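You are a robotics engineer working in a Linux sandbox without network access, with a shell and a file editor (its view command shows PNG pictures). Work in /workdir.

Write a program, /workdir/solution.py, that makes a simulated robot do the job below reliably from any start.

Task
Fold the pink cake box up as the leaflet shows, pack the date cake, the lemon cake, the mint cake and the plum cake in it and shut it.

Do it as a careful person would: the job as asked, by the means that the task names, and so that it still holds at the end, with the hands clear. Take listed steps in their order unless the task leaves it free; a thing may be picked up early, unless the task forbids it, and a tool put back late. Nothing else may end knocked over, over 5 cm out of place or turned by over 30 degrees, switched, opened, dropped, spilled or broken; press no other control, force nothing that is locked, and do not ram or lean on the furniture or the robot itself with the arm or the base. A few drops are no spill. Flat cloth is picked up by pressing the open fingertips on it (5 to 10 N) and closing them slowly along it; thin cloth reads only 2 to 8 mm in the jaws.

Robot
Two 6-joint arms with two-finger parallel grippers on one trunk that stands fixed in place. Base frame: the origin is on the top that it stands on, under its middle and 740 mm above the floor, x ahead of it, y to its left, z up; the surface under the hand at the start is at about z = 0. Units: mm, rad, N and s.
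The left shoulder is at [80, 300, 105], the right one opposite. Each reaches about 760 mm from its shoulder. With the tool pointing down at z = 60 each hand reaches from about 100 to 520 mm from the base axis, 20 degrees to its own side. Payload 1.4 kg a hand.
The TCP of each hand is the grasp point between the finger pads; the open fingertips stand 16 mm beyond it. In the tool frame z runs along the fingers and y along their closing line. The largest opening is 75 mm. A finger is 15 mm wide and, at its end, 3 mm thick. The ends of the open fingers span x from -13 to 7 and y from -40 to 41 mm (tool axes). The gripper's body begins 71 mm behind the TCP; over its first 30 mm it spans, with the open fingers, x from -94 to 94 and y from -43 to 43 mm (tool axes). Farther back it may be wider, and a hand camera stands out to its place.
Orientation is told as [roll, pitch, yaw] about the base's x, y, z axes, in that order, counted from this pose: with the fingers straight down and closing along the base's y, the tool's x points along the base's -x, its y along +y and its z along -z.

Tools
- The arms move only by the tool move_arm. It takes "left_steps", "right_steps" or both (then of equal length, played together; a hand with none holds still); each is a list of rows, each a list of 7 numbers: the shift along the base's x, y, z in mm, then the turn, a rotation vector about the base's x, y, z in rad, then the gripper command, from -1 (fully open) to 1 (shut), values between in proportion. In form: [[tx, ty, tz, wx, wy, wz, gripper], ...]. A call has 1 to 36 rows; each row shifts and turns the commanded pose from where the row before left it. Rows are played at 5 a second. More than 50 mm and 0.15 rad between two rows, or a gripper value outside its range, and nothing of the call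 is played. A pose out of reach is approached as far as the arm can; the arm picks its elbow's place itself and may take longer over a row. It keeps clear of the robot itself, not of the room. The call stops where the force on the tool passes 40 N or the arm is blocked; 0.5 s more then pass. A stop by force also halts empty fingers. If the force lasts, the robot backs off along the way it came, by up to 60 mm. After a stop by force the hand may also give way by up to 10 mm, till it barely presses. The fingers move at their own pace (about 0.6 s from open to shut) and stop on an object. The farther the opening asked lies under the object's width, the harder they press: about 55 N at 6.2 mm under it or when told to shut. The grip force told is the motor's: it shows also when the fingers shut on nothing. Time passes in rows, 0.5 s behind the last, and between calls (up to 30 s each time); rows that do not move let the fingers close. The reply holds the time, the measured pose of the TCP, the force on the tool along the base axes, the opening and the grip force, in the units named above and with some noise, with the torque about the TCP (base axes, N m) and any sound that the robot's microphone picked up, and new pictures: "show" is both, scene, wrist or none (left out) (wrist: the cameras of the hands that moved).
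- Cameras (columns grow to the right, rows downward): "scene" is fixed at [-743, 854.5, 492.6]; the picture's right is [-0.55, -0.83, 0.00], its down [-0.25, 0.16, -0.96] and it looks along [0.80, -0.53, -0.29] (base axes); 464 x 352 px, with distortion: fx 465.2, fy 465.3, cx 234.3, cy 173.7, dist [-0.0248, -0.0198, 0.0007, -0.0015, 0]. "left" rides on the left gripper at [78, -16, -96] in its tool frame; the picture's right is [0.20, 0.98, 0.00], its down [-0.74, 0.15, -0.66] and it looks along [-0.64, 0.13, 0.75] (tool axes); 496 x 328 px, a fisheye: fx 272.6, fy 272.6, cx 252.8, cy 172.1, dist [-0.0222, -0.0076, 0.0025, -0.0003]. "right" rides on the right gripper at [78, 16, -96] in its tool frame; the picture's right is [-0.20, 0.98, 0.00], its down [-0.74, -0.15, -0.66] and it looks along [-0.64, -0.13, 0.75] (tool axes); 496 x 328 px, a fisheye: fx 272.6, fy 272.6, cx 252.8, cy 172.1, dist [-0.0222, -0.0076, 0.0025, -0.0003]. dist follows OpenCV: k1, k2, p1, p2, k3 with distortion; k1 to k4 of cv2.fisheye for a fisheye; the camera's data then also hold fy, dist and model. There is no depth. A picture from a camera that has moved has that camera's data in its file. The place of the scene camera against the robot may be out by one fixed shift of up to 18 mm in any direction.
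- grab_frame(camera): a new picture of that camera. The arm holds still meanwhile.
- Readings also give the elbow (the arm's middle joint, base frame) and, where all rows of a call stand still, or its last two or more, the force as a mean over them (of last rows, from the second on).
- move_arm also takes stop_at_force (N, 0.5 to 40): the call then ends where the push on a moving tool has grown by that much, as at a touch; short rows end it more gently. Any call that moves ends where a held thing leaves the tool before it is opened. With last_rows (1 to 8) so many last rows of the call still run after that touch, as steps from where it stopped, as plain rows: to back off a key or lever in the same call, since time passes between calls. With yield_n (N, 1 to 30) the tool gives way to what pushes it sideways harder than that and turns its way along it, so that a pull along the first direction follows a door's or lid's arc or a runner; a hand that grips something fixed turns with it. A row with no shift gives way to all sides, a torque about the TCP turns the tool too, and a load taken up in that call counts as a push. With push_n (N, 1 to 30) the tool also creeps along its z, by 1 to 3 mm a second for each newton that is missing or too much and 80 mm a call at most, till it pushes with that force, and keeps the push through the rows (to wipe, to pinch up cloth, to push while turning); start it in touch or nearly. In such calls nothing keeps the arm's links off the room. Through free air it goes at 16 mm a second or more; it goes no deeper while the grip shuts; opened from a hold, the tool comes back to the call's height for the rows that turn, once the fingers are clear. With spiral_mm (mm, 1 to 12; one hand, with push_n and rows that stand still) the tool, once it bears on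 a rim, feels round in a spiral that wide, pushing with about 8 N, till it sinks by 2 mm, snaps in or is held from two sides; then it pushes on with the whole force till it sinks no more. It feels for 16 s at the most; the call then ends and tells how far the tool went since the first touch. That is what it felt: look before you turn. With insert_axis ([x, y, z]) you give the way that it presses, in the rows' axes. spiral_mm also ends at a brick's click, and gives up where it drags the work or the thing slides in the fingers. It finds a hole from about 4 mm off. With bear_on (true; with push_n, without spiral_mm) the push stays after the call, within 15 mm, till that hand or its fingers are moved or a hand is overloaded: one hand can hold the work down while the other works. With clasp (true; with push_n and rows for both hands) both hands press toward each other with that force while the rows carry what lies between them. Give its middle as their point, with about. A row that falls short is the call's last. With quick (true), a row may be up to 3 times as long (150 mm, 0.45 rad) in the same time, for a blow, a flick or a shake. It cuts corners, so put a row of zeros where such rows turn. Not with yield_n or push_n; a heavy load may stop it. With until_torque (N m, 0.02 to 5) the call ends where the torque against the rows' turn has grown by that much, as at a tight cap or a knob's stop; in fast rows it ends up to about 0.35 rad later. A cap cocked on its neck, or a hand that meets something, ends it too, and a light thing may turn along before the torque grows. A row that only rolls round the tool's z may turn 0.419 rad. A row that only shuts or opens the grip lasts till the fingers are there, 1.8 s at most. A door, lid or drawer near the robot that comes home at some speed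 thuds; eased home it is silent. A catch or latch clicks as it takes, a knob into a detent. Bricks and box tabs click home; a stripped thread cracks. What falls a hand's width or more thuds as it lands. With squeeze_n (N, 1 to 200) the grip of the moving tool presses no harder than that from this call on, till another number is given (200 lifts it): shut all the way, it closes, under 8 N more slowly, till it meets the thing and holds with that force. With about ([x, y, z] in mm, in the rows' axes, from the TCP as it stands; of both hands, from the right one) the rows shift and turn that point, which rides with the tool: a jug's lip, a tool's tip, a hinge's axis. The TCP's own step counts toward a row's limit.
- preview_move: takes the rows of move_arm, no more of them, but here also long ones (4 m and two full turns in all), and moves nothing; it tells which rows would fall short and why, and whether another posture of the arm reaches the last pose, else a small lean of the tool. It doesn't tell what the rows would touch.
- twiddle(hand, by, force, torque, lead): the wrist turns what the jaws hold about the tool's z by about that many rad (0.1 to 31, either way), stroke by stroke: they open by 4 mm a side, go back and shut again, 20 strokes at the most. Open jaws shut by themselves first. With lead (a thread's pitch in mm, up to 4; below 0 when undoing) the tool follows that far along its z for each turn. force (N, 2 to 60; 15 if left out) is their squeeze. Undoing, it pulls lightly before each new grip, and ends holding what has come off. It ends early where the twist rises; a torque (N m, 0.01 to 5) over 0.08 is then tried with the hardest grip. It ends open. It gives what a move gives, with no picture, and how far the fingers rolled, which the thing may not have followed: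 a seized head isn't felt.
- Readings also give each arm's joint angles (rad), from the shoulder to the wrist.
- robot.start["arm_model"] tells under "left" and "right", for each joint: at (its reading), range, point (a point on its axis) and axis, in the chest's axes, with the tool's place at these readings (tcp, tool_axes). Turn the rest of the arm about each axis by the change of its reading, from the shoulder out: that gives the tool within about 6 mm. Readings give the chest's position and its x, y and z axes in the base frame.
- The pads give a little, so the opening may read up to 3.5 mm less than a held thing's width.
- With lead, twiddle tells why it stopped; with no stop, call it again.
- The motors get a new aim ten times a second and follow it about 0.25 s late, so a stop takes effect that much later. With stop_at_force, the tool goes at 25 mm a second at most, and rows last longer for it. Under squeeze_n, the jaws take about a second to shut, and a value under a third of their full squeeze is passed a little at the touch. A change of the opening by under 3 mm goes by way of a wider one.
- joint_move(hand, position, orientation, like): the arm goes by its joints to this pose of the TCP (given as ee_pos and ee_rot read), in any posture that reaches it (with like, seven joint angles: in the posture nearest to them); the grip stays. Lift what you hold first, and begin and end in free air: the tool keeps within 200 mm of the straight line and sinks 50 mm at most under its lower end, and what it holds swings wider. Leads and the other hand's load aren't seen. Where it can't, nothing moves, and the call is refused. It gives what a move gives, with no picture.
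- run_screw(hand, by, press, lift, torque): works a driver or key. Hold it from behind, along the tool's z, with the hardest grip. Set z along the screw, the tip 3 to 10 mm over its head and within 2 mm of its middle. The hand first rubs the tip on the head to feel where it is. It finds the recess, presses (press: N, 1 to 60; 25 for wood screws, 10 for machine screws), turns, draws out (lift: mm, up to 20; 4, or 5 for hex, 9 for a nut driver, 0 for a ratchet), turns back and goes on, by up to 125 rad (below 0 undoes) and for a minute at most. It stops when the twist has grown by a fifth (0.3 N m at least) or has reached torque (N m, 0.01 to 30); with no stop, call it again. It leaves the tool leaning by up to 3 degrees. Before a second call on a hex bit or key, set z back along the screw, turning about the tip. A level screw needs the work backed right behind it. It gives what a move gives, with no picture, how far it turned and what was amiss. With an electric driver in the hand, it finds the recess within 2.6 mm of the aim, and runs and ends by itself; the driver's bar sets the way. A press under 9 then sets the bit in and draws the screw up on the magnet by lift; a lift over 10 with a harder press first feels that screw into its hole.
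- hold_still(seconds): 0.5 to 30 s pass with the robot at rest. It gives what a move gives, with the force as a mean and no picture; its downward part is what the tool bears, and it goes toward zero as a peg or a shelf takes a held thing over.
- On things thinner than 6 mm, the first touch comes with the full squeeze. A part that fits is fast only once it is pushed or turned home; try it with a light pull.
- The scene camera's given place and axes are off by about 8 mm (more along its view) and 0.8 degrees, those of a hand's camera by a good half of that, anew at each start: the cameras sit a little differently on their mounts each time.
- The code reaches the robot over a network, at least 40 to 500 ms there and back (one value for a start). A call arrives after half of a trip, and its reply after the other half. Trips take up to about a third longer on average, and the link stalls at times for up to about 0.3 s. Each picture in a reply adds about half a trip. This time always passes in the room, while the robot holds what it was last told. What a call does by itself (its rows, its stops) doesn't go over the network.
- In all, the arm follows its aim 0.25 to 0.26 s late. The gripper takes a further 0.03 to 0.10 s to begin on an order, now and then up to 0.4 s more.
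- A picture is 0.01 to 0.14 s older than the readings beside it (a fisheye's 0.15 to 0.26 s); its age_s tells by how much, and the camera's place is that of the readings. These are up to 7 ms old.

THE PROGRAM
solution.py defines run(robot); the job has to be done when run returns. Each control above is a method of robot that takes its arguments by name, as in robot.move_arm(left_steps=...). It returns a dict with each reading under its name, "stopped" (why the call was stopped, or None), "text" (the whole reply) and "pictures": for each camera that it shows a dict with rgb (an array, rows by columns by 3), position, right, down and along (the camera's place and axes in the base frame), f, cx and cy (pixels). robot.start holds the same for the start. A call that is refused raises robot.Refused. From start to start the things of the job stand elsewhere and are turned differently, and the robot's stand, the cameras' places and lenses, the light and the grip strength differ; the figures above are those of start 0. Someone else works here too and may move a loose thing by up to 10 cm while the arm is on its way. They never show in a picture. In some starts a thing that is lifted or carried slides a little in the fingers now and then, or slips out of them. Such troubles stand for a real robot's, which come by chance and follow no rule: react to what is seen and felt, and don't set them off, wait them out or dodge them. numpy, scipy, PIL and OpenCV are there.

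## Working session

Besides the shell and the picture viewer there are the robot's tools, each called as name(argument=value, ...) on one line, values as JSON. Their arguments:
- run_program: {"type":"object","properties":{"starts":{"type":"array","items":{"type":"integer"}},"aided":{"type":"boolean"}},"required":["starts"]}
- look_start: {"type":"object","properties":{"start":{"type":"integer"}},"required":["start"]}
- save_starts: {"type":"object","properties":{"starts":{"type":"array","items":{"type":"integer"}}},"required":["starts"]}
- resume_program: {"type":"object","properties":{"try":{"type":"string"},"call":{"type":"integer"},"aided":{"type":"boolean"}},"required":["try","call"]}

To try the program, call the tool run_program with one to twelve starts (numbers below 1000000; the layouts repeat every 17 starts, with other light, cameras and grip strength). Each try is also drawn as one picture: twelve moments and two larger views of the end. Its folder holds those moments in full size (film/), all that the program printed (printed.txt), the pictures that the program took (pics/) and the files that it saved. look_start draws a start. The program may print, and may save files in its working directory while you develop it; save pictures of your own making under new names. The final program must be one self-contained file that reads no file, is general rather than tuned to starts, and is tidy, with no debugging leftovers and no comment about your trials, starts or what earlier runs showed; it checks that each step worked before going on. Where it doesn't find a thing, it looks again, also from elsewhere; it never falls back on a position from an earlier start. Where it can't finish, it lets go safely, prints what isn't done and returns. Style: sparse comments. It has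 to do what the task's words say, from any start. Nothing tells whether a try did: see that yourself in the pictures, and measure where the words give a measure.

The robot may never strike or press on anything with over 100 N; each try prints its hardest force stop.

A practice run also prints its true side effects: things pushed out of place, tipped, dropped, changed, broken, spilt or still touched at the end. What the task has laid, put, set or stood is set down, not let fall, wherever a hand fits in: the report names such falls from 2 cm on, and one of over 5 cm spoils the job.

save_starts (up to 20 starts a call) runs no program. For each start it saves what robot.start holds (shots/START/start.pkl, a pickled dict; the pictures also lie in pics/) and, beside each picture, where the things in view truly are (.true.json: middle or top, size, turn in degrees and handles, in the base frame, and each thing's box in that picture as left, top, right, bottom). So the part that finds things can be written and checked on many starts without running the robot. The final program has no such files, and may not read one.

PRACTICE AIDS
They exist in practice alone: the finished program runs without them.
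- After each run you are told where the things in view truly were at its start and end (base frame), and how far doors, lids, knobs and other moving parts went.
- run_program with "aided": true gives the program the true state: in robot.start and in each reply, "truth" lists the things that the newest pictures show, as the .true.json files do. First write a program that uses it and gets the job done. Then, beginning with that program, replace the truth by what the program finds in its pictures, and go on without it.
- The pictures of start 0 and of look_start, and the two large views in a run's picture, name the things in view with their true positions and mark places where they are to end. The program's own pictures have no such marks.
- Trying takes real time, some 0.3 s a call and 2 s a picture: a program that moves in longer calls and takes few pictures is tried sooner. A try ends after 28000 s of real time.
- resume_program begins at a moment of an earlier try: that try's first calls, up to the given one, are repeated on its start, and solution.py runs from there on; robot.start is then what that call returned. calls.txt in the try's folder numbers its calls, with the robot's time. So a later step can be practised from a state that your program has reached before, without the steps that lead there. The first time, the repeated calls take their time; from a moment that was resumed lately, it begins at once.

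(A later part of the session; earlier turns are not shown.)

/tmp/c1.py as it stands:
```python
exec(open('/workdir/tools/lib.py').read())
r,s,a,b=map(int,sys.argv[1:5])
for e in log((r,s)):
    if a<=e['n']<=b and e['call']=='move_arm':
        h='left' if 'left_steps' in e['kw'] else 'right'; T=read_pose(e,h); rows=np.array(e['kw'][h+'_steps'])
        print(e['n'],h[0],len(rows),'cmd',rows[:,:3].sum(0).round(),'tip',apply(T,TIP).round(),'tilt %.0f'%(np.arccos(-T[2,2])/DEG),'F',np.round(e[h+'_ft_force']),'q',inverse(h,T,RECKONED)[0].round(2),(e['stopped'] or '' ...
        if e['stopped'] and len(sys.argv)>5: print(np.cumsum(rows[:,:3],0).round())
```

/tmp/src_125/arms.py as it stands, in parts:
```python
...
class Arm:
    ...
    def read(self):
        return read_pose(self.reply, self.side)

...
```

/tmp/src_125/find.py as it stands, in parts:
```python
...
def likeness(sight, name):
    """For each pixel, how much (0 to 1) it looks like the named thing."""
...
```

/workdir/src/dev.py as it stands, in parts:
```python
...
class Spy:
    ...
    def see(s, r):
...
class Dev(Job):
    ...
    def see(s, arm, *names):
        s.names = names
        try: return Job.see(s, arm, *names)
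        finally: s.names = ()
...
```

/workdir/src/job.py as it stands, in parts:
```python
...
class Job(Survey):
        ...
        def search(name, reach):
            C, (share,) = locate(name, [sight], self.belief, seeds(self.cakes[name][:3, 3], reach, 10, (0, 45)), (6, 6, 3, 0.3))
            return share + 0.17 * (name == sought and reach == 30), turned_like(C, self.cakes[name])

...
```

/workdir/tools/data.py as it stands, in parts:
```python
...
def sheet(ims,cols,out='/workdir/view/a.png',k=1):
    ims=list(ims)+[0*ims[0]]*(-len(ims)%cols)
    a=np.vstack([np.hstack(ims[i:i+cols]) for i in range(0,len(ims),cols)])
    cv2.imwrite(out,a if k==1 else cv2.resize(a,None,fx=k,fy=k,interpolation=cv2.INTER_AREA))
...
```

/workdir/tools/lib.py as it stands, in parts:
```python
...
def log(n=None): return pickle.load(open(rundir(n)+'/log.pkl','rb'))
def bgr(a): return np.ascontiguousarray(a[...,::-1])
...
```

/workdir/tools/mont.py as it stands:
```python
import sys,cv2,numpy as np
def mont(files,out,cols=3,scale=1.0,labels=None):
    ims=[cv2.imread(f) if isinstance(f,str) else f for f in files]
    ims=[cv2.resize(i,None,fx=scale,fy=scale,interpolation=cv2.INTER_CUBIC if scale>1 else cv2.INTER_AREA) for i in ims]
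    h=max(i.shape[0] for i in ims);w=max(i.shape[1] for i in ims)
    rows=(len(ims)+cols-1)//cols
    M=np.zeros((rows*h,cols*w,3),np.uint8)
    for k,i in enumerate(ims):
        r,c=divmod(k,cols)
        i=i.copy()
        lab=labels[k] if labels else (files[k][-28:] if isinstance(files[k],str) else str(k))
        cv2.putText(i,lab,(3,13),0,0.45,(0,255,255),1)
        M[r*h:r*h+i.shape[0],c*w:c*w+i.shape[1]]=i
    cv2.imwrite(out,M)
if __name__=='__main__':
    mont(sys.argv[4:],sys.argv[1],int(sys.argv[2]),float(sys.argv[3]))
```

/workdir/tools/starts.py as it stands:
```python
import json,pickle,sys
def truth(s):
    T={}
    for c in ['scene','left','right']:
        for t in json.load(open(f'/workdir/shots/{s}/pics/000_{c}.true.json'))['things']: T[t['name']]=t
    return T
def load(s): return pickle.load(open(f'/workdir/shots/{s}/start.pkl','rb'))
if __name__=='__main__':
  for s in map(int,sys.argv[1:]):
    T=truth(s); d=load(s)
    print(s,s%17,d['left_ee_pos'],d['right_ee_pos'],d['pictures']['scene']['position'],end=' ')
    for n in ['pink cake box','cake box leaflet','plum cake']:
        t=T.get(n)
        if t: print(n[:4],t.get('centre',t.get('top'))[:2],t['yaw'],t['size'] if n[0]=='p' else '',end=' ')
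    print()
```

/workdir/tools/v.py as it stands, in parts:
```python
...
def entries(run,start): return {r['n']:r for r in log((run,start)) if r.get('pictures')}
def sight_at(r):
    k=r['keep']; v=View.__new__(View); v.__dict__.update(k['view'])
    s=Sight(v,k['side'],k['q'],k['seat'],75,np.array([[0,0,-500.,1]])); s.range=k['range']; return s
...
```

```bash
cd /workdir; python3 tools/v.py 127 36 449r 459r 461r 474r 476r 457r; cp view/a.png view/b.png; python3 tools/v.py 127 44 236 241r 243; python3 /tmp/c1.py 127 44 232 258; cat src/cakes.py src/find.py
```

```text
232 l 2 cmd [16. 81. 20.] tip [288. 395.  88.] tilt 11 F [ 1.  0. -0.] q [-0.41 -0.11  2.    1.06  1.56  0.01] 
233 r 12 cmd [197. 202. -27.] tip [309. 243.  78.] tilt 37 F [-0. -1.  0.] q [ 1.1   0.87  0.81  0.92  1.2  -1.37] 
234 r 14 cmd [   6.  -59. -152.] tip [308. 239.  12.] tilt 35 F [-6. -3. 18.] q [ 1.1   0.88  1.04  0.71  1.2  -1.38] 
235 l 13 cmd [242. -81. -16.] tip [530. 313.  78.] tilt 15 F [-4.  0. -1.] q [-0.2   0.56  1.31  1.1   1.37  1.74] 
237 l 9 cmd [ -9.  10. -88.] tip [529. 318.   4.] tilt 15 F [0. 0. 5.] q [-0.21  0.63  1.49  0.87  1.36  1.75] 
238 l 6 cmd [-89. -37.  -7.] tip [511. 310.   3.] tilt 14 F [11.  4.  2.] q [-0.2   0.56  1.59  0.83  1.38  1.75] 
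239 l 36 cmd [51. 19. 92.] tip [482. 300.  74.] tilt 14 F [-3.  0. -1.] q [-0.19  0.39  1.56  1.04  1.37  1.75] 
240 l 2 cmd [48. 18.  1.] tip [532. 319.  76.] tilt 15 F [-3. -0. -2.] q [-0.21  0.57  1.29  1.11  1.37  1.74] 
242 l 13 cmd [-60.  11.  26.] tip [471. 339.  91.] tilt 17 F [-1.  1. -1.] q [-0.01  0.55  1.2   1.21  1.81  0.16] 
244 l 13 cmd [ 57. -12. -32.] tip [532. 320.  74.] tilt 15 F [-1. -1.  0.] q [-0.21  0.57  1.29  1.1   1.37  1.73] 
245 l 9 cmd [ -7.  -7. -78.] tip [528. 314.   4.] tilt 15 F [-0.  1.  6.] q [-0.2   0.62  1.5   0.86  1.37  1.74] 
246 l 6 cmd [-89. -34.  -6.] tip [512. 309.   3.] tilt 15 F [10.  3.  1.] q [-0.2   0.56  1.6   0.82  1.37  1.74] 
247 l 36 cmd [50. 21. 91.] tip [482. 297.  77.] tilt 15 F [-3. -0. -1.] q [-0.19  0.38  1.57  1.04  1.36  1.74] 
248 l 2 cmd [49. 18.  1.] tip [533. 317.  78.] tilt 16 F [-3. -1. -0.] q [-0.21  0.57  1.28  1.1   1.36  1.73] 
250 l 12 cmd [-84.  23.  23.] tip [451. 346.  95.] tilt 12 F [3. 1. 1.] q [-0.15  0.43  1.33  1.16  1.53  0.1 ] 
252 l 12 cmd [ 91. -21. -24.] tip [538. 319.  79.] tilt 15 F [-4. -0. -1.] q [-0.2   0.58  1.27  1.1   1.38  1.75] 
253 l 9 cmd [-17.  -2. -89.] tip [530. 317.   4.] tilt 16 F [-1.  0.  4.] q [-0.21  0.63  1.49  0.86  1.36  1.73] 
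254 l 6 cmd [-89. -37.  -8.] tip [513. 310.   3.] tilt 15 F [9. 4. 2.] q [-0.2   0.57  1.58  0.83  1.37  1.73] 
255 l 36 cmd [50. 19. 93.] tip [482. 299.  72.] tilt 15 F [-3. -2. -1.] q [-0.19  0.4   1.56  1.04  1.36  1.73] 
256 l 2 cmd [48. 18.  1.] tip [532. 316.  76.] tilt 16 F [-3. -1. -1.] q [-0.21  0.57  1.29  1.1   1.36  1.73] 
258 l 18 cmd [-60.  51.  -0.] tip [471. 377.  66.] tilt 16 F [0. 1. 0.] q [-0.06  0.48  1.42  1.01  1.73 -0.61] 


SLOTS = np.array([pose((sx * (32 + dx) - 3, sy * (32 + dy), CARD)) for sx, sy, dx, dy in product((1, -1), (1, -1), (0, 6), (0, 6))])
# tilt of the hand; place of the fingertips ahead of the cake's middle and above its bottom
GRIPS = np.array([(0, 0, 7), (12, 2, 8), (22, 3, 9), (30, 4, 9.5), (36, 5, 10), (41, 3, 11), (46, 1, 12), (50, 0, 13), (50, -7, 13), (52, -11, 14)])
GRASPS = np.array([[flat(0, 0, k * np.pi / 2) @ pose((x, 0, z), rot(-tilt * DEG * Y) @ DOWN) @ pose(-TIP) for k in range(4)] for tilt, x, z in GRIPS])
GRIP_COSTS = GRIPS[:, 0] / 10 - np.minimum(GRIPS[:, 1], 0) / 2
SKEWS = vec(0, 8, -8, 15, -15)


def lifted(side, T):
    """Tool poses above grasps; far out they lie nearer to the arm's foot."""
    out, T = (T[..., :3, 3] - FOOT[side]) * (1, 1, 0), T.copy()
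    T[..., :3, 3] += 66 * Z - out * np.interp(norm(out), (570, 630), (0, 0.038))[..., None]
    return T


def nearer_side(p):
    return min(SIGN, key=lambda side: norm(p - FOOT[side]))


def turned_like(C, model):
    """The one of a square thing's four like poses that is turned most like the model."""
    return C @ flat(0, 0, np.round((heading(model) - heading(C)) / (np.pi / 2)) * np.pi / 2)


def under_flaps(C):
    """How far a packed cake reaches to where the lid's wings and flap come down."""
    x, y, _ = apply(C, 22 * CORNERS).T
    return max(x.max() - 64, np.abs(y).max() - 65)


def best_grasps(room, side, places, others):
    """For each place of a cake and each tilt: how easy the best grasp is, and the tool's pose in it."""
    B, angles = room.belief.box(room.belief.x)
    T = places[:, None, None] @ GRASPS
    margin, P = ease(room, side, np.stack([T, lifted(side, T)], -3), 56, 0 * Z, True)
    ok = margin > 0
    P = P[ok][..., 0, :, :]
    gaps = np.min([from_panels(apply(inv(B), P), angles, raised_panels(angles)), from_cakes(P, others), room.from_board(P)], 0) - RADII
    gaps[..., :FINGERS] += 14
    margin[ok] = np.minimum(np.minimum(margin[ok], gaps.min((-1, -2))), ENOUGH)
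    return margin.max(-1), np.take_along_axis(T, margin.argmax(-1)[..., None, None, None], 2)[:, :, 0]


def free_spots(room, side, others):
    """Places on the table or the board where an arm can set a cake down for a new grasp."""
    B, angles = room.belief.box(room.belief.x)
    spots = np.array([flat(*FOOT[side][:2], az) @ pose(r * X) for r in range(280, 631, 25) for az in np.arange(-1.6, 1.6, 25 / r)])
    p = spots[:, :3, 3]
    inset = BOARD[0] - np.abs(apply(inv(room.board), p)).max(-1)
    p[inset > 0, 2] = BOARD[2]
    gaps = [from_panels(apply(inv(B), p), angles, PANELS) - 10, from_cakes(p, others), np.maximum(room.from_board(p), inset + 18), from_body(p),
            from_leaflet(p, room.leaflet), 25 - room.beyond(p, room.table)]
    return spots[np.min(gaps, 0) > 50]


def plan_carry(room, side, C, places, others, worth):
    """Score, arm, place and the two tool poses with which a cake is best carried to one of the places."""
    if not len(places):
        return -np.inf,
    (here, picks), (there, drops) = (best_grasps(room, side, spots, others) for spots in (C[None], places))
    margin = np.minimum(here, there)
    scores = np.where(margin > 2, np.minimum(margin, 18) - GRIP_COSTS + worth[:, None], -np.inf)
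    k, tilt = np.unravel_index(scores.argmax(), scores.shape)
    return scores[k, tilt], side, places[k], picks[0, tilt], drops[k, tilt]


def plan_packing(room, C, others):
    """How a cake gets into the box, or else to a place from where it can; None if it cannot be picked up."""
    slots = room.belief.box(room.belief.x)[0] @ SLOTS
    gap = from_cakes(slots[:, :3, 3], others) - CAKE[0]
    slots, worth = slots[gap > 2], (2 * np.minimum(gap, 9) - np.abs(SLOTS[:, :2, 3] + (3, 0)).sum(-1) + 66)[gap > 2]
    plans = [plan_carry(room, side, C, slots, others, worth) for side in SIGN]
    if max(plan[0] for plan in plans) < 4 and len(slots):
        ends = {side: best_grasps(room, side, slots, others)[0].max(0) for side in SIGN}
        for side in SIGN:
            spots = free_spots(room, side, [C, *others])
            onward = np.max([np.minimum(best_grasps(room, taker, spots, others)[0], ends[taker]).max(-1) for taker in SIGN], 0)
            worth = np.minimum(onward, 20) - 30 - norm(spots[:, :3, 3] - C[:3, 3]) / 100
            skewed = C @ flat(0, 0, SKEWS * DEG)
            margins = best_grasps(room, side, skewed, others)[0]
            k = np.argmax(np.where(margins > 2, np.minimum(margins, 18) - GRIP_COSTS, -99).max(-1) - np.abs(SKEWS) / 3)
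            plans.append(plan_carry(room, side, skewed[k], spots[onward > 6], others, worth[onward > 6]))
    score, *plan = max(plans, key=lambda plan: plan[0])
    return plan if score > -np.inf else None


def pack_task(room, angles):
    """The box has to lie where an arm reaches all its corners, and not in the way to the cakes."""
    side = nearer_side(room.board[:3, 3])
    ways = []
    for tilt, grasps in zip(GRIPS[:3, 0], GRASPS):
        for grasp in grasps:
            way = Way(grasp[:3, :3], 60)
            for slot, lift in product(SLOTS[::4], (0, 66 * Z)):
                way.to(apply(slot @ grasp, TIP) + lift)
            ways.append(way.offered(tilt))
    task = Task(clear_ways(ways, angles, set(PANELS) - set(carried('lid'))), [angles])
    task.sides = side,
    for C in room.cakes.values():
        q, reach = inverse(side, np.array([pointing(side, apply(C, 10 * Z), tilt) for tilt in range(10, 75, 4)]))
        task.keep_free += list(np.c_[spheres(side, q[np.argmax(reach > 0.08)], WIDE), RADII + 15][FINGERS:])
    return task


POINTINGS = np.array([flat(0, 0, bearing * DEG) @ pose(R=rot(-tilt * DEG * Y) @ rot(roll * DEG * Z) @ DOWN) @ pose(-TIP)
                      for bearing, tilt, roll in product(range(0, 360, 12), (25, 35, 44, 51, 56, 60), (90, -90))])
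FINGER_EDGES = np.array(list(product((0, 0.8), (0.2, -0.2), [1]))) @ np.swapaxes(POINTINGS[:, :3, :3], 1, 2)
# least and most overhang of the fingers, their weight on the edge (N), the board's radius of gyration, slants of the force
PUSH, HOOK = (-np.inf, 0.5, 2.1, 100, [0]), (1.4, 2.7, 3.8, 138, [0, 17, -17, 33, -33])


def board_track(point, force, gyration):
    lever = np.cross(point, force)[2]
    pivot = np.cross(Z, force) * gyration ** 2 / lever
    return np.array([turn_about(pivot, np.sign(lever) * length / norm(point - pivot) * Z) for length in range(0, 91, 15)])


def board_strokes(room, side):
    """Ways in which the shut fingers push the board by an edge, or hook over an edge and draw it; their style is its pose afterwards."""
    def from_things(p):
        return np.minimum(from_panels(apply(inv(B), p), angles, PANELS), from_cakes(p, loose))

    B, angles = room.belief.box(room.belief.x)
    riders, loose = ([C for C in room.cakes.values() if (C[2, 3] > 5) == rides] for rides in (True, False))
    out = unit((room.board[:3, 3] - FOOT[side]) * (1, 1, 0))
    aside, rim = np.cross(Z, out), square(BOARD[0], (-66, -44, -22, 1, 22, 44, 66)) + (3 * Z, 0 * Z)
    for (least, most, weight, gyration, slants), (point, normal) in product((PUSH, HOOK), rim):
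        overhang = (FINGER_EDGES @ normal / np.maximum(-FINGER_EDGES[..., 2], 0.01)).max(-1)
        holds = pose(point + 8 * normal) @ POINTINGS[(least < overhang) & (overhang < most)]
        landings = room.board @ pose(9 * normal) @ holds
        P = hand_spheres(room.board @ holds, 0, SIGN[side])
        gaps = np.minimum(from_cakes(P, riders), room.from_board(P) + 50 * (np.arange(P.shape[1]) < FINGERS)) + 5 - RADII[:-10]
        start = np.minimum(gaps.min(-1), 200 * inverse(side, landings)[1])
        holds, landings, start = holds[start > 1], landings[start > 1], start[start > 1]
        for slant in slants * bool(len(holds)):
            push = -rot(slant * DEG * Z) @ normal
            boards = room.board @ board_track(point, push, gyration)
            T, forces = boards @ holds[:, None], boards[:, :3, :3] @ ((2.5 + 0.7 * weight) * push - weight * Z)
            margin, P = ease(room, side, T[:, :, None], 0, forces[:, None], True)
            margin[margin > 0] = np.minimum(margin[margin > 0], (from_things(P[margin > 0, 0, 0]) - RADII).min(-1))
            margin = np.minimum.accumulate(np.minimum(margin, start[:, None]), -1)
            edge = apply(boards, np.vstack([rim[:, 0], BOARD * CORNERS]))
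            around = np.min([from_things(edge) - 15, from_leaflet(edge, room.leaflet) - 30, -30 - room.beyond(edge, room.table)], -1).T
            for last in np.nonzero((margin.max(0) > 1) & np.logical_and.accumulate((around > np.minimum(around[0] - 8, 0)).all(-1)))[0][1:]:
                k, drift = margin[:, last].argmax(), weight * (3 * out + aside * (aside @ forces[last]))
                yield stroke_way(side, landings[k], T[k, :last + 1], forces).offered(pose(drift) @ boards[last], 3 - min(margin[k, last], 15) / 5)


def stroke_way(side, landing, poses, forces):
    def up(T, height):
        return apply(T, TIP) + height * (Z - 0.27 * unit((T[:3, 3] - FOOT[side]) * (1, 1, 0)))

    way = Way(landing[:3, :3]).to(up(landing, 45)).to(up(landing, 15)).to(up(landing, 0), -1.5 * Z, speed=4)
    for T, force in zip(poses, [forces[0] * (0.4, 0.4, 1), *forces[1:]]):
        way.to(up(T, 0), force, R=T[:3, :3], speed=6)
    return way.to(force=-Z).to(up(poses[-1], 45), speed=15)


def remoteness(side, cakes):
    """How far cakes lie beyond an easy grasp; one that is turned against the arm counts as farther."""
    out = cakes[..., :3, 3] - FOOT[side]
    return np.maximum(norm(out[..., :2]) + 6 * wrap(4 * (heading(cakes) - np.arctan2(out[..., 1], out[..., 0]))) ** 2 - 668, 0)


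def misplacement(board, home, bias=0.0):
    """How far the board lies from its place; the bias makes light of its lying too near to the arm, which is easily undone."""
    shift, out = (board - home)[:2, 3], unit((home[:3, 3] - FOOT[nearer_side(home[:3, 3])])[:2])
    return np.hypot(norm(shift + bias * abs(shift @ out) * out), (1.6 + bias) * wrap(heading(board) - heading(home)) / DEG)


def plan_push(room, side, cost):
    """The stroke that, by itself or with one more, brings the board to where it costs least."""
    def price(way):
        return way.cost + cost(way.style)

    def outlook(way):
        later = copy(room)
        later.move_board(way.style)
        return min(price(way), 8 + 0.15 * price(way) + 0.85 * min(map(price, board_strokes(later, side)), default=np.inf))

    ways, out = list(board_strokes(room, side)), room.board[:3, 3] - FOOT[side]
    if not ways:
        raise Trouble('the cake board cannot be moved')
    return min({*sorted(ways, key=price)[:6], *sorted(ways, key=lambda way: way.style[:3, 3] @ out)[:18:2]}, key=outlook)


# Colours as log(red / green) + j log(green / blue)
WHITE, FLAVOURS = 0.06 + 0.2j, {'date': 0.47 + 0.57j, 'lemon': 0.18 + 1.15j, 'mint': -0.45 + 0.5j, 'plum': 0.46 - 0.38j}


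def likeness(sight, name):
    """For each pixel, how much (0 to 1) it looks like the named thing."""
    light = np.log(sight.rgb + 6)
    if name == 'board':
        level = (np.percentile(light[..., 0], 80) - 0.3 - light[..., 0]) / 0.6
    elif name in FLAVOURS:
        colour = (light[..., :2] - light[..., 1:]) @ (1, 1j)
        ratio = (colour - WHITE) / (FLAVOURS[name] - WHITE)
        # Only its redness sets the date cake off from wood
        strength = np.clip(5 * colour.real - 1.25, 0, 1.5) if name == 'date' else np.clip(1.5 * np.abs(ratio) - 0.3, 0, 1)
        return (strength * np.clip(2.2 - np.abs(np.angle(ratio)) / 0.3, 0, 1)).astype(np.float32)
    else:
        level = sight.pink / 0.3
    return np.clip(level, 0, 1).astype(np.float32)


def ring(n):
    return flat(0, 0, np.arange(n) * 2 * np.pi / n)[:, :3, 0]


def square(half, alongs):
    return np.array([(half * n + along * np.cross(Z, n), n) for n in ring(4) for along in alongs])


def leaflet_marks():
    face = frame(np.cross(X, (0, LEAFLET[1] + RIDGE, LEAFLET[2])), Z)
    marks = [((x, y, 0) + n * (30, 20, 0), n) for x in range(-160, 161, 80) for y in (66, 197) for n in ring(6) if (x, y) != (160, 66)]
    return np.vstack([marks, square(37, (-20, 20)) + [(160, 66, 0), (0, 0, 0)]]) @ face.T - [LEAFLET * Y, 0 * Y]


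def cake_marks(radius=4):
    """The label's rim, then the rounded edges, which count only where they are seen side-on."""
    marks, core = [(21 * n + CAKE * Z, -n) for n in ring(16)], CAKE - radius
    for n, a in product(ring(4), (0, 30, 60)):
        side, c, s = np.cross(Z, n), np.cos(a * DEG), np.sin(a * DEG)
        edges = [(core[0] * n + along * side + z * Z, normal) for along in (-15, 0, 15) for z, normal in ((core[2], c * Z + s * n), (radius, c * n - s * Z))]
        marks += [(p + radius * normal, normal) for p, normal in edges + [(core[0] * (n + side) + z * Z, c * n + s * side) for z in (7, 15)]]
    return np.array(marks), np.arange(len(marks)) >= 16


def box_marks(angles):
    F = np.array(list(panel_frames(angles).values())[1:])
    R = F[OWNER, :3, :3]
    plain = (JOINED < 0) | (dot(R[:, :, 2], F[JOINED, :3, 2]) < 0.8)
    return np.stack([dot(R, SPOT[:, None]) + F[OWNER, :3, 3], dot(R, OUTWARD[:, None])], 1)[plain][::4]


def pattern(name, angles):
    """Points on a thing's outlines with their outward directions, which of them lie on rounded edges, and how far (mm) to either side to compare."""
    if name in FLAVOURS:
        return *cake_marks(), (1.8, 7)
    if name == 'board':
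        return square(85, range(-60, 61, 30)) + [5 * Z, 0 * Z], False, (4, 14)
    return (leaflet_marks(), False, (9, 20)) if name == 'leaflet' else (box_marks(angles), False, (5, 40))


def standing(x):
    """Poses from rows of x, y, z, heading."""
    T = flat(x[..., 0], x[..., 1], x[..., 3])
    T[..., 2, 3] = x[..., 2]
    return T


def seeds(middle, reach, step, turns):
    span = np.arange(-reach, reach + 1, step)
    return np.array([(x, y, 0, turn * DEG) for x in span for y in span if np.hypot(x, y) <= reach for turn in turns]) + (*middle, 0)


def locate(name, sights, belief, places, spread):
    """Searches pictures for a thing round the given places; returns its pose and how much of its outline (0 to 1) each one shows."""
    marks, rounded, reaches = pattern(name, belief.box(belief.x)[1])
    shots = [(sight, belief.camera(sight), likeness(sight, name)) for sight in sights]

    def shares(x, width):
        T = standing(x)
        p, normals = apply(T, marks[:, 0]), marks[:, 1] @ np.swapaxes(T[:, :3, :3], 1, 2)
        for sight, C, image in shots:
            rays, share = p - C[:3, 3], np.zeros(len(x))
            near = sight.view.inside(sight.view.project(p.mean(1), C), -60)
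            if near.any():
                distance = norm(rays[near])
                weight = np.clip(1 - rounded * np.abs(dot(rays[near], normals[near])) / distance * 2, 0, 1)
                inner, outer = (sight.view.project(p[near] + s * np.interp(width, (0, 1), reaches) * normals[near], C) for s in (-1, 1))
                seen = sight.shows(inner, distance) & sight.shows(outer, distance)
                share[near] = dot(seen * weight, sample(image, inner) - sample(image, outer) - 0.1) / weight.sum(-1)
            yield share

    scores = np.concatenate([sum(shares(part, 1)) for part in np.array_split(places, len(places) // 3000 + 1)])
    x = climb(lambda x, width: sum(shares(x, width)), places[np.argsort(-scores)[:40]], spread, 7, 600, 30)[0]
    return standing(x), np.ravel(list(shares(x[None], 0.2)))
```

View /workdir/view/b.png

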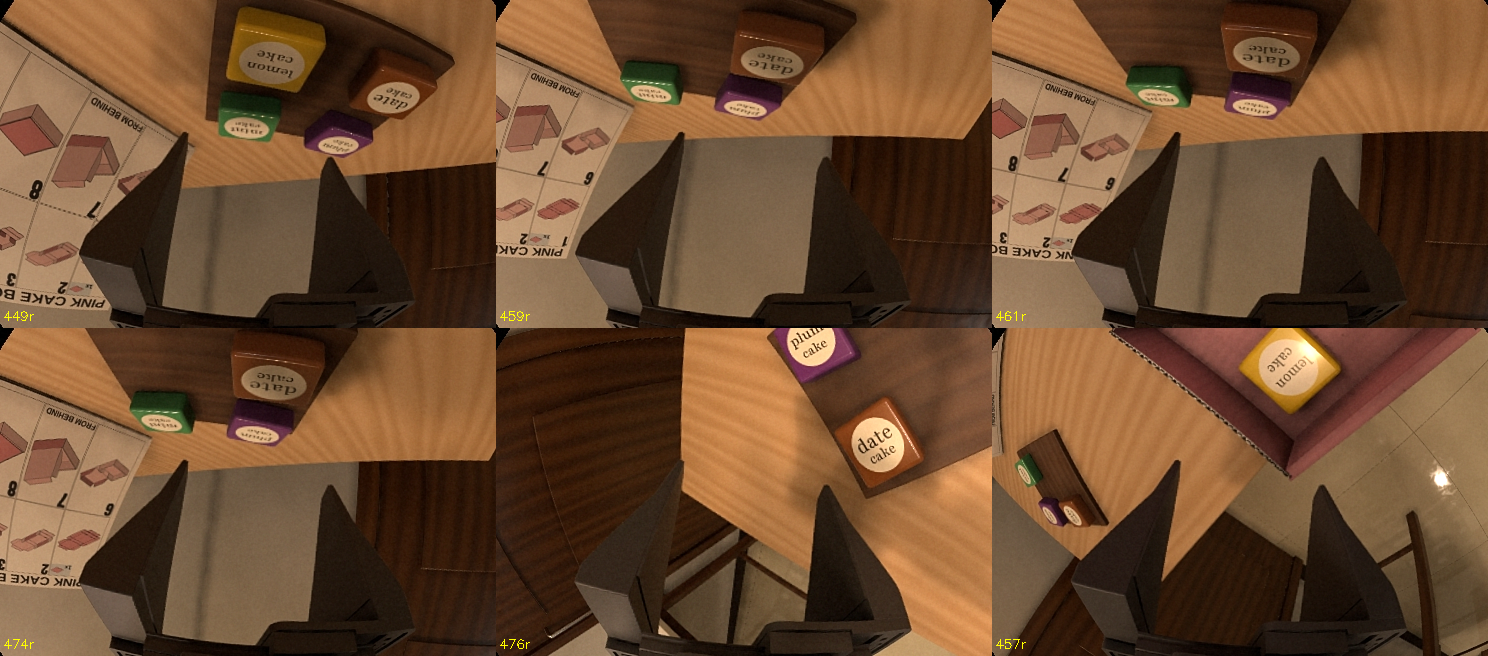

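View /workdir/view/a.png

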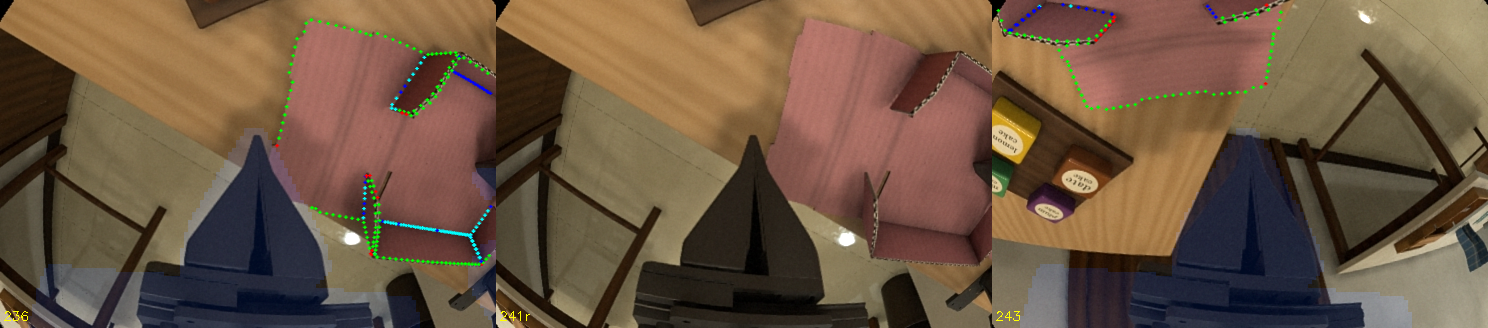

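```bash
cd /workdir; cat > /tmp/e1.py <<'E'
import glob,re,collections
st=collections.defaultdict(list)
for d in sorted(glob.glob('runs/1[12]?_start*')):
    L=[l for l in open(d+'/printed.txt') if l.strip()]
    for i,l in enumerate(L):
        m=re.match(r'  plan pry \S+ (\S+) (\w+) z\[(.*?)\] x\[(.*?)\] (\d+)',l)
        if not m: continue
        z=[float(v) for v in m[3].split()]; x=[float(v) for v in m[4].split()]
        j=i+1; looks=[]; name=None; last=None
        while j<len(L) and not re.match(r'  plan| again|DONE|  TROUBLE|  slide',L[j]):
            k=re.search(r'#(\d+) see.* (side[+-]|front|wing[+-]|tuck) (-?\d+)\(',L[j])
            ks=re.findall(r'(side[+-]|front|wing[+-]|tuck) (-?\d+)\([+-]\d+~(\d+)',L[j])
            if k and ks:
                n=int(k[1])
                if name is None: name=max(ks,key=lambda a:int(a[2]))[0]
                v=[int(a[1]) for a in ks if a[0]==name]
                if v:
                    if last is None or n-last>3: looks.append(v[0])
                    last=n
            j+=1
        if name:
            flip=x[0]>0; pitch=round(z[0]*(1 if flip else -1),1)
            st[(name.rstrip('+-'),pitch,z[1])].append((d[5:].replace('start',''),looks))
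for k in sorted(st):
    v=st[k]; bad=[(a,b) for a,b in v if len(b)>1]
    print(k,len(v),'bad',bad[:9])
E
python3 /tmp/e1.py
```

```text
('front', -0.5, 0.0) 3 bad [('117_1', [0, 0])]
('front', -0.5, 0.1) 2 bad []
('front', -0.3, 0.0) 11 bad []
('front', -0.3, 0.1) 20 bad []
('front', 0.0, 0.0) 5 bad []
('front', -0.0, 0.1) 7 bad []
('front', 0.2, 0.1) 15 bad [('119_5', [0, 0]), ('119_9', [0, 0]), ('124_38', [0, 0, 0]), ('124_38', [1, 0]), ('127_34', [0, 0]), ('127_44', [0, 0, 1]), ('127_44', [1, 0, 1]), ('127_44', [0, 0, 0]), ('127_44', [1, 0, 0])]
('front', 0.2, 0.2) 2 bad [('127_66', [1, 1, 1])]
('front', 0.4, 0.1) 2 bad []
('side', -0.5, 0.0) 5 bad [('123_16', [4, 20, 50]), ('124_50', [2, 6, 16]), ('124_67', [1, 5, 32]), ('127_48', [4, 22]), ('127_84', [0, 2, 11])]
('side', -0.5, 0.1) 7 bad [('120_8', [5, 22]), ('122_10', [8, 36]), ('124_23', [5, 19, 42]), ('124_30', [5, 15, 46])]
('side', -0.3, 0.0) 13 bad [('110_1', [4, 18, 46]), ('110_5', [10, 52]), ('119_6', [8, 51]), ('120_14', [8, 56]), ('120_4', [72, 72, 72]), ('122_14', [9, 51]), ('122_4', [7, 39]), ('124_28', [4, 45]), ('124_38', [4, 17, 49])]
('side', -0.3, 0.1) 22 bad [('110_0', [5, 18, 45]), ('119_10', [7, 35]), ('119_13', [8, 21, 51]), ('119_20', [5, 13, 32]), ('119_8', [4, 19, 49]), ('119_9', [7, 22, 50]), ('120_0', [7, 34]), ('120_15', [8, 37]), ('120_9', [5, 20, 49])]
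('side', 0.0, 0.0) 7 bad [('110_7', [14, 50]), ('119_15', [7, 46]), ('120_11', [4, 21, 46]), ('120_12', [11, 44]), ('120_2', [6, 48]), ('124_26', [8, 25]), ('127_66', [6, 28])]
('side', -0.0, 0.1) 46 bad [('110_1', [7, 23, 41]), ('110_5', [12, 41]), ('110_7', [14, 31]), ('119_15', [6, 15, 26]), ('119_2', [8, 23]), ('119_2', [12, 52]), ('119_5', [14, 45]), ('119_5', [7, 25]), ('119_6', [12, 30])]
('side', 0.2, 0.0) 3 bad [('120_14', [4, 34]), ('122_14', [3, 31]), ('127_48', [4, 21, 47])]
('side', 0.2, 0.1) 13 bad [('110_0', [4, 20, 49]), ('119_8', [5, 20, 36]), ('120_0', [8, 20, 49]), ('120_4', [4, 17, 32]), ('120_8', [7, 20, 34]), ('122_0', [7, 20, 48]), ('122_4', [4, 21, 36]), ('124_23', [6, 36]), ('124_25', [7, 19, 33])]
('side', 0.2, 0.2) 2 bad [('119_10', [10, 23]), ('122_10', [9, 22, 27])]
('side', 0.4, 0.1) 8 bad [('119_13', [9, 36]), ('119_20', [3, 24]), ('122_13', [7, 7, 39]), ('122_20', [4, 33]), ('124_30', [12, 12]), ('127_37', [15, 42]), ('127_44', [5, 20])]
('tuck', -0.5, 0.1) 4 bad [('119_5', [14, 46]), ('120_2', [10, 51]), ('122_5', [17, 49])]
('tuck', -0.3, 0.1) 18 bad [('110_0', [11, 46]), ('110_5', [19, 57]), ('110_7', [22, 57]), ('119_6', [8, 52]), ('120_1', [24, 54]), ('120_7', [11, 52]), ('120_9', [15, 56]), ('122_0', [17, 51]), ('122_2', [26, 56])]
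('tuck', -0.3, 0.2) 4 bad [('120_11', [21, 57]), ('120_8', [18, 53]), ('124_28', [22, 55]), ('124_29', [15, 61])]
('tuck', 0.0, 0.1) 4 bad [('120_0', [20, 50]), ('120_14', [13, 52]), ('122_10', [14, 57]), ('124_50', [14, 53])]
('tuck', 0.0, 0.2) 2 bad [('120_12', [16, 59]), ('124_49', [19, 63])]
('tuck', 0.2, 0.0) 2 bad []
('tuck', 0.2, 0.1) 4 bad [('119_13', [18, 63]), ('119_20', [9, 53]), ('122_13', [24, 58])]
('tuck', 0.4, 0.0) 2 bad []
('tuck', 0.4, 0.1) 6 bad [('127_42', [4, 45]), ('127_48', [20, 50]), ('127_84', [19, 60])]
('tuck', 0.4, 0.2) 2 bad [('127_39', [8, 46])]
('wing', -0.5, 0.0) 2 bad [('127_42', [15, 48]), ('127_48', [9, 31])]
('wing', -0.5, 0.1) 3 bad [('122_14', [12, 25, 47]), ('124_18', [11, 23, 47]), ('127_84', [14, 47])]
('wing', -0.3, 0.0) 9 bad [('119_10', [7, 49]), ('119_6', [18, 48]), ('120_14', [3, 13, 43]), ('120_2', [6, 23, 49]), ('123_16', [14, 43]), ('124_23', [73, 73, 73]), ('124_50', [12, 29]), ('127_34', [20, 52]), ('127_37', [15, 45])]
('wing', -0.3, 0.1) 11 bad [('110_5', [13, 46]), ('119_10', [12, 46]), ('120_12', [4, 20, 57]), ('122_10', [12, 50]), ('122_2', [14, 45]), ('124_30', [5, 49]), ('127_34', [152, 152, 152, 152]), ('127_36', [12, 52]), ('127_36', [8, 21, 44])]
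('wing', -0.3, 0.2) 4 bad [('122_10', [11, 28]), ('122_13', [8, 23, 54]), ('127_42', [11, 36]), ('127_84', [7, 15, 41])]
('wing', -0.0, 0.0) 6 bad [('119_13', [5, 16, 52]), ('119_20', [3, 15, 55]), ('122_20', [6, 15, 53]), ('122_5', [17, 46]), ('127_41', [12, 51])]
('wing', 0.0, 0.1) 8 bad [('110_7', [12, 46]), ('119_13', [12, 26, 49]), ('119_20', [11, 24, 43]), ('122_13', [12, 27, 49]), ('122_20', [14, 34]), ('124_25', [13, 48]), ('124_30', [12, 30]), ('127_37', [9, 56])]
('wing', 0.2, 0.0) 9 bad [('120_7', [6, 46]), ('120_9', [1, 6, 26]), ('124_24', [4, 24, 52]), ('124_26', [2, 2, 16]), ('124_38', [4, 35]), ('124_67', [12, 45]), ('127_45', [1, 3, 18]), ('127_66', [2, 7, 46])]
('wing', 0.2, 0.1) 17 bad [('110_0', [5, 19, 48]), ('110_0', [82, 82]), ('120_0', [9, 40]), ('120_0', [4, 14, 52]), ('120_1', [4, 20, 47]), ('120_11', [4, 15, 46]), ('122_0', [7, 20, 48]), ('122_0', [5, 22, 54]), ('124_28', [4, 18, 47])]
('wing', 0.2, 0.2) 2 bad [('120_12', [7, 21, 40])]
('wing', 0.4, 0.0) 5 bad [('124_24', [13, 40]), ('124_38', [11, 35]), ('127_39', [12, 50]), ('127_45', [12, 41]), ('127_66', [0, 0, 1])]
('wing', 0.4, 0.1) 19 bad [('110_5', [4, 18, 22]), ('110_7', [10, 38]), ('119_5', [13, 46]), ('119_5', [13, 47]), ('120_1', [14, 44]), ('120_11', [13, 47]), ('120_2', [10, 48]), ('120_7', [14, 46]), ('120_8', [16, 46])]
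('wing', 0.4, 0.2) 10 bad [('119_6', [11, 51]), ('120_14', [10, 49]), ('122_2', [10, 50]), ('122_5', [13, 38]), ('124_18', [5, 17, 52]), ('124_26', [13, 50]), ('124_49', [9, 33]), ('124_67', [12, 50]), ('127_48', [13, 53])]
```

```bash
cd /workdir; cat tools/mk.py tools/lib.py | head -70; sed -n 1,30p tools/v.py
```

```text
exec(open('/workdir/tools/kept.py').read())
def mark(run,start,n=None,left=None):
    M={k:pickle.loads(v) for k,v in pickle.load(open(rundir((run,start))+'/marks.pkl','rb')).items()}
    m=M[n] if n is not None else [v for v in M.values() if v['left']==left][0]
    b=Belief(); b.__dict__.update(m['belief']); FOOT.update(b.feet(b.x))
    room=Room.__new__(Room); room.__dict__.update(m['own']['room'],belief=b)
    return m,room,*b.box(b.x)
def widened(rs,room):
    S=[s for s in kept(rs) if s.n<33]
    pts=table_round(room.home,S,room.belief)
    from scipy.spatial import HalfspaceIntersection as HI
    room.table,room.air=(ConvexHull(np.vstack([HI(e,vec(200,-50)).intersections,pts[:,:2]])).equations for e in (room.table,room.air))
    return pts
import sys,pickle,glob,json,os
sys.path.insert(0,'/workdir/tools')
from mont import mont
import starts
for _f in open('/workdir/src/LIB').read().split(): exec(compile(open(f'/workdir/src/{_f}.py').read(),_f+'.py','exec'))
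_bi=Belief.__init__
def _init(b,st=None):
    _bi(b,st or {h:vec(0,.435,1.292,1.421,1.564,0) for h in SIGN})
    if st is None: b.levers={h:(0*a,c) for h,(a,c) in b.levers.items()}
Belief.__init__=_init
np.set_printoptions(precision=2,suppress=True,linewidth=170)
def rundir(n=None):
    if isinstance(n,tuple): return '/workdir/runs/%03d_start%d'%n
    return sorted(glob.glob('/workdir/runs/*' if n is None else f'/workdir/runs/{int(n):03d}_*'),key=lambda s:int(os.path.basename(s).split('_')[0]))[-1]
def log(n=None): return pickle.load(open(rundir(n)+'/log.pkl','rb'))
def bgr(a): return np.ascontiguousarray(a[...,::-1])
LEAF={6:(560,-160,175),13:(220,-560,120),15:(675,-134,174)}
def layout(s):
    T=starts.truth(s); t=T['pink cake box']; B=flat(*t['centre'][:2],(t['yaw']-90)*DEG)
    t=T.get('cake box leaflet'); l=(*t['centre'][:2],t['yaw']) if t else LEAF[s]
    c=np.array([T[n+' cake']['centre'] for n in('date','lemon','mint','plum')]); m=c.mean(0); v=c[0]-m
    b=Belief(); b.stir(0,B)
    d=starts.load(s); hands=np.vstack([vec(*d[h+'_ee_pos'])+40*CORNERS for h in SIGN])
    things={n:pose(9*Z)@flat(*T[n+' cake']['centre'][:2],T[n+' cake']['yaw']*DEG) for n in FLAVOURS}
    return Room(dict(things,table=np.zeros((0,3)),leaflet=flat(l[0],l[1],l[2]*DEG),board=flat(m[0],m[1],np.arctan2(v[1],v[0])+np.pi/4)),b,hands),B
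ALL=[0,1,2,20,4,5,6,7,8,9,10,11,12,13,14,15,16]
def xyh(B): return '(%d,%d,%d)'%(B[0,3],B[1,3],heading(B)/DEG)

def why(room, side, B, way):
    """the limiting terms of ease for one way"""
    keys=way.keys(); T=B@keys.poses(); op=keys.openings(); F=np.array([w['force'] for w in keys.points])@B[:3,:3].T
    q,reach=inverse(side,T); tips=T[:,:3,3]+T[:,:3,:3]@TIP; J=jacobian(side,q,tips)[...,:3]; bend=dot(J,F[:,None])/STIFFNESS
    P=spheres(side,q,op); lim=np.minimum(q-Q_LO,Q_HI-q)
    return dict(reach=round(200*reach.min()),joint=int(lim.min(0).argmin()),jl=round(200*lim.min()),leaf=round((from_leaflet(P,room.leaflet)-8-RADII).min()),room=np.min(room.gaps(P,True),-1).round(),defl=round(3*(98-norm((J*bend[...,None]).sum(-2))).min()))
FOLDED=dict({n:0 for n in PANELS},**{n:90 for n in('side+','side-','fear+','fear-','bear+','bear-','front','top','inner')})
FLAPPED=dict(FOLDED,**{'wing+':75,'wing-':75,'tuck':88})
"""v.py run start n1 n2 ... : pictures with the posterior overlay (n+'p': prior, n+'r': raw)"""
import sys
exec(open('/workdir/tools/kept.py').read())
def entries(run,start): return {r['n']:r for r in log((run,start)) if r.get('pictures')}
def sight_at(r):
    k=r['keep']; v=View.__new__(View); v.__dict__.update(k['view'])
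    s=Sight(v,k['side'],k['q'],k['seat'],75,np.array([[0,0,-500.,1]])); s.range=k['range']; return s
def belief_at(r,which='post'):
    b=Belief(); b.__dict__.update(pickle.loads(r['keep'][which])); FOOT.update(b.feet(b.x)); return b
if __name__=='__main__' and len(sys.argv)>3:
    E=entries(int(sys.argv[1]),int(sys.argv[2])); ims=[]
    for a in sys.argv[3:]:
        r=E[int(a.strip('pr'))]
        if 'keep' in r and 'post' in r['keep'] and a[-1]!='r': ims.append(overlay(sight_at(r),belief_at(r,'prior' if a[-1]=='p' else 'post'),a))
        else:
            im=bgr(list(r['pictures'].values())[0]['rgb']).astype(float); im=cv2.resize(np.clip(im*150/np.percentile(im.max(-1),70),0,255).astype(np.uint8),(496,328)); cv2.putText(im,a,(3,320),0,.42,(0,255,255),1); ims.append(im)
    ims=[cv2.resize(i,(496,328)) for i in ims]
    sheet(ims,min(len(ims),3 if len(ims)!=4 else 2),k=float(os.environ.get('K',1)))
```

```bash
cd /workdir; cat tools/kept.py | head -40; cat > /tmp/e2.py <<'E'
import sys; sys.argv=sys.argv[:1]
exec(open('/workdir/tools/v.py').read())
E=entries(127,36); ims=[]
for n in (449,459,461):
    s=sight_at(E[n]); L=likeness(s,'date')
    ims+= [cv2.resize(cv2.cvtColor((L[:164,140:388]*170).astype(np.uint8),cv2.COLOR_GRAY2BGR),(496,328))]
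for n in (449,459,461):
    s=sight_at(E[n]); ims+=[cv2.resize(bgr(np.clip(s.view.rgb[:164,140:388]*1.3,0,255).astype(np.uint8)),(496,328))]
s=sight_at(E[461]); light=np.log(s.rgb+6); col=(light[...,:2]-light[...,1:])@(1,1j)
for name,(u,v) in dict(top=(312,55),top2=(240,40),side=(280,15),board=(180,40),board2=(215,60),table=(400,60)).items(): print(name,np.round(col[v,u],2),s.rgb[v,u])
sheet(ims,3)
E
python3 /tmp/e2.py
```

```text
exec(open('/workdir/tools/lib.py').read()); exec(open('/workdir/tools/data.py').read())
def kept(n):
    """kept views of a run; .C = calibrated camera pose, .C0 = as read"""
    K=[r['keep']|{'n':r['n']} for r in log(n) if 'keep' in r]; out=[]
    for k in K:
        last=[x for x in K if x['side']==k['side']][-1]
        v=View.__new__(View); v.__dict__.update(k['view'])
        s=Sight(v,k['side'],k['q'],last['seat'],75,np.array([[0,0,-500.,1]])); s.range=np.minimum(s.range,k['range'])
        s.C=forward(s.side,s.q+last['offsets'])[0]@last['seat']; s.C0=forward(s.side,s.q)[0]@last['seat']; s.tag=k['tag']; s.things=k['things']; s.n=k['n']; s.mount=k['mount']; out.append(s)
    return out
def place(t): return flat(*t['centre'][:2],t['yaw']*DEG)
def draw(im,s,C,pts,col=(0,255,0),k=1):
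    for a,b in zip(pts,np.roll(pts,1,0)):
        uv=s.view.project(np.linspace(a,b,12),C)
        uv=uv[uv[:,0]>-5000]
        if len(uv): cv2.polylines(im,[np.round(((uv+.5)*k-.5)*8).astype(np.int32)],False,col,1,cv2.LINE_AA,3)
def bright(s,k=1):
    im=bgr(s.view.rgb).astype(float); im=np.clip(im*150/np.percentile(im.max(-1),70),0,255).astype(np.uint8)
    return im if k==1 else cv2.resize(im,None,fx=k,fy=k,interpolation=cv2.INTER_CUBIC)
top (0.57+0.62j) [54.69 28.46 12.61]
top2 (0.65+0.7j) [69.43 33.38 13.46]
side (0.75+0.77j) [41.71 16.61  4.49]
board (0.47+0.5j) [47.91 27.61 14.37]
board2 (0.48+0.52j) [54.58 31.55 16.43]
table (0.36+0.5j) [113.41  77.06  44.14]
```

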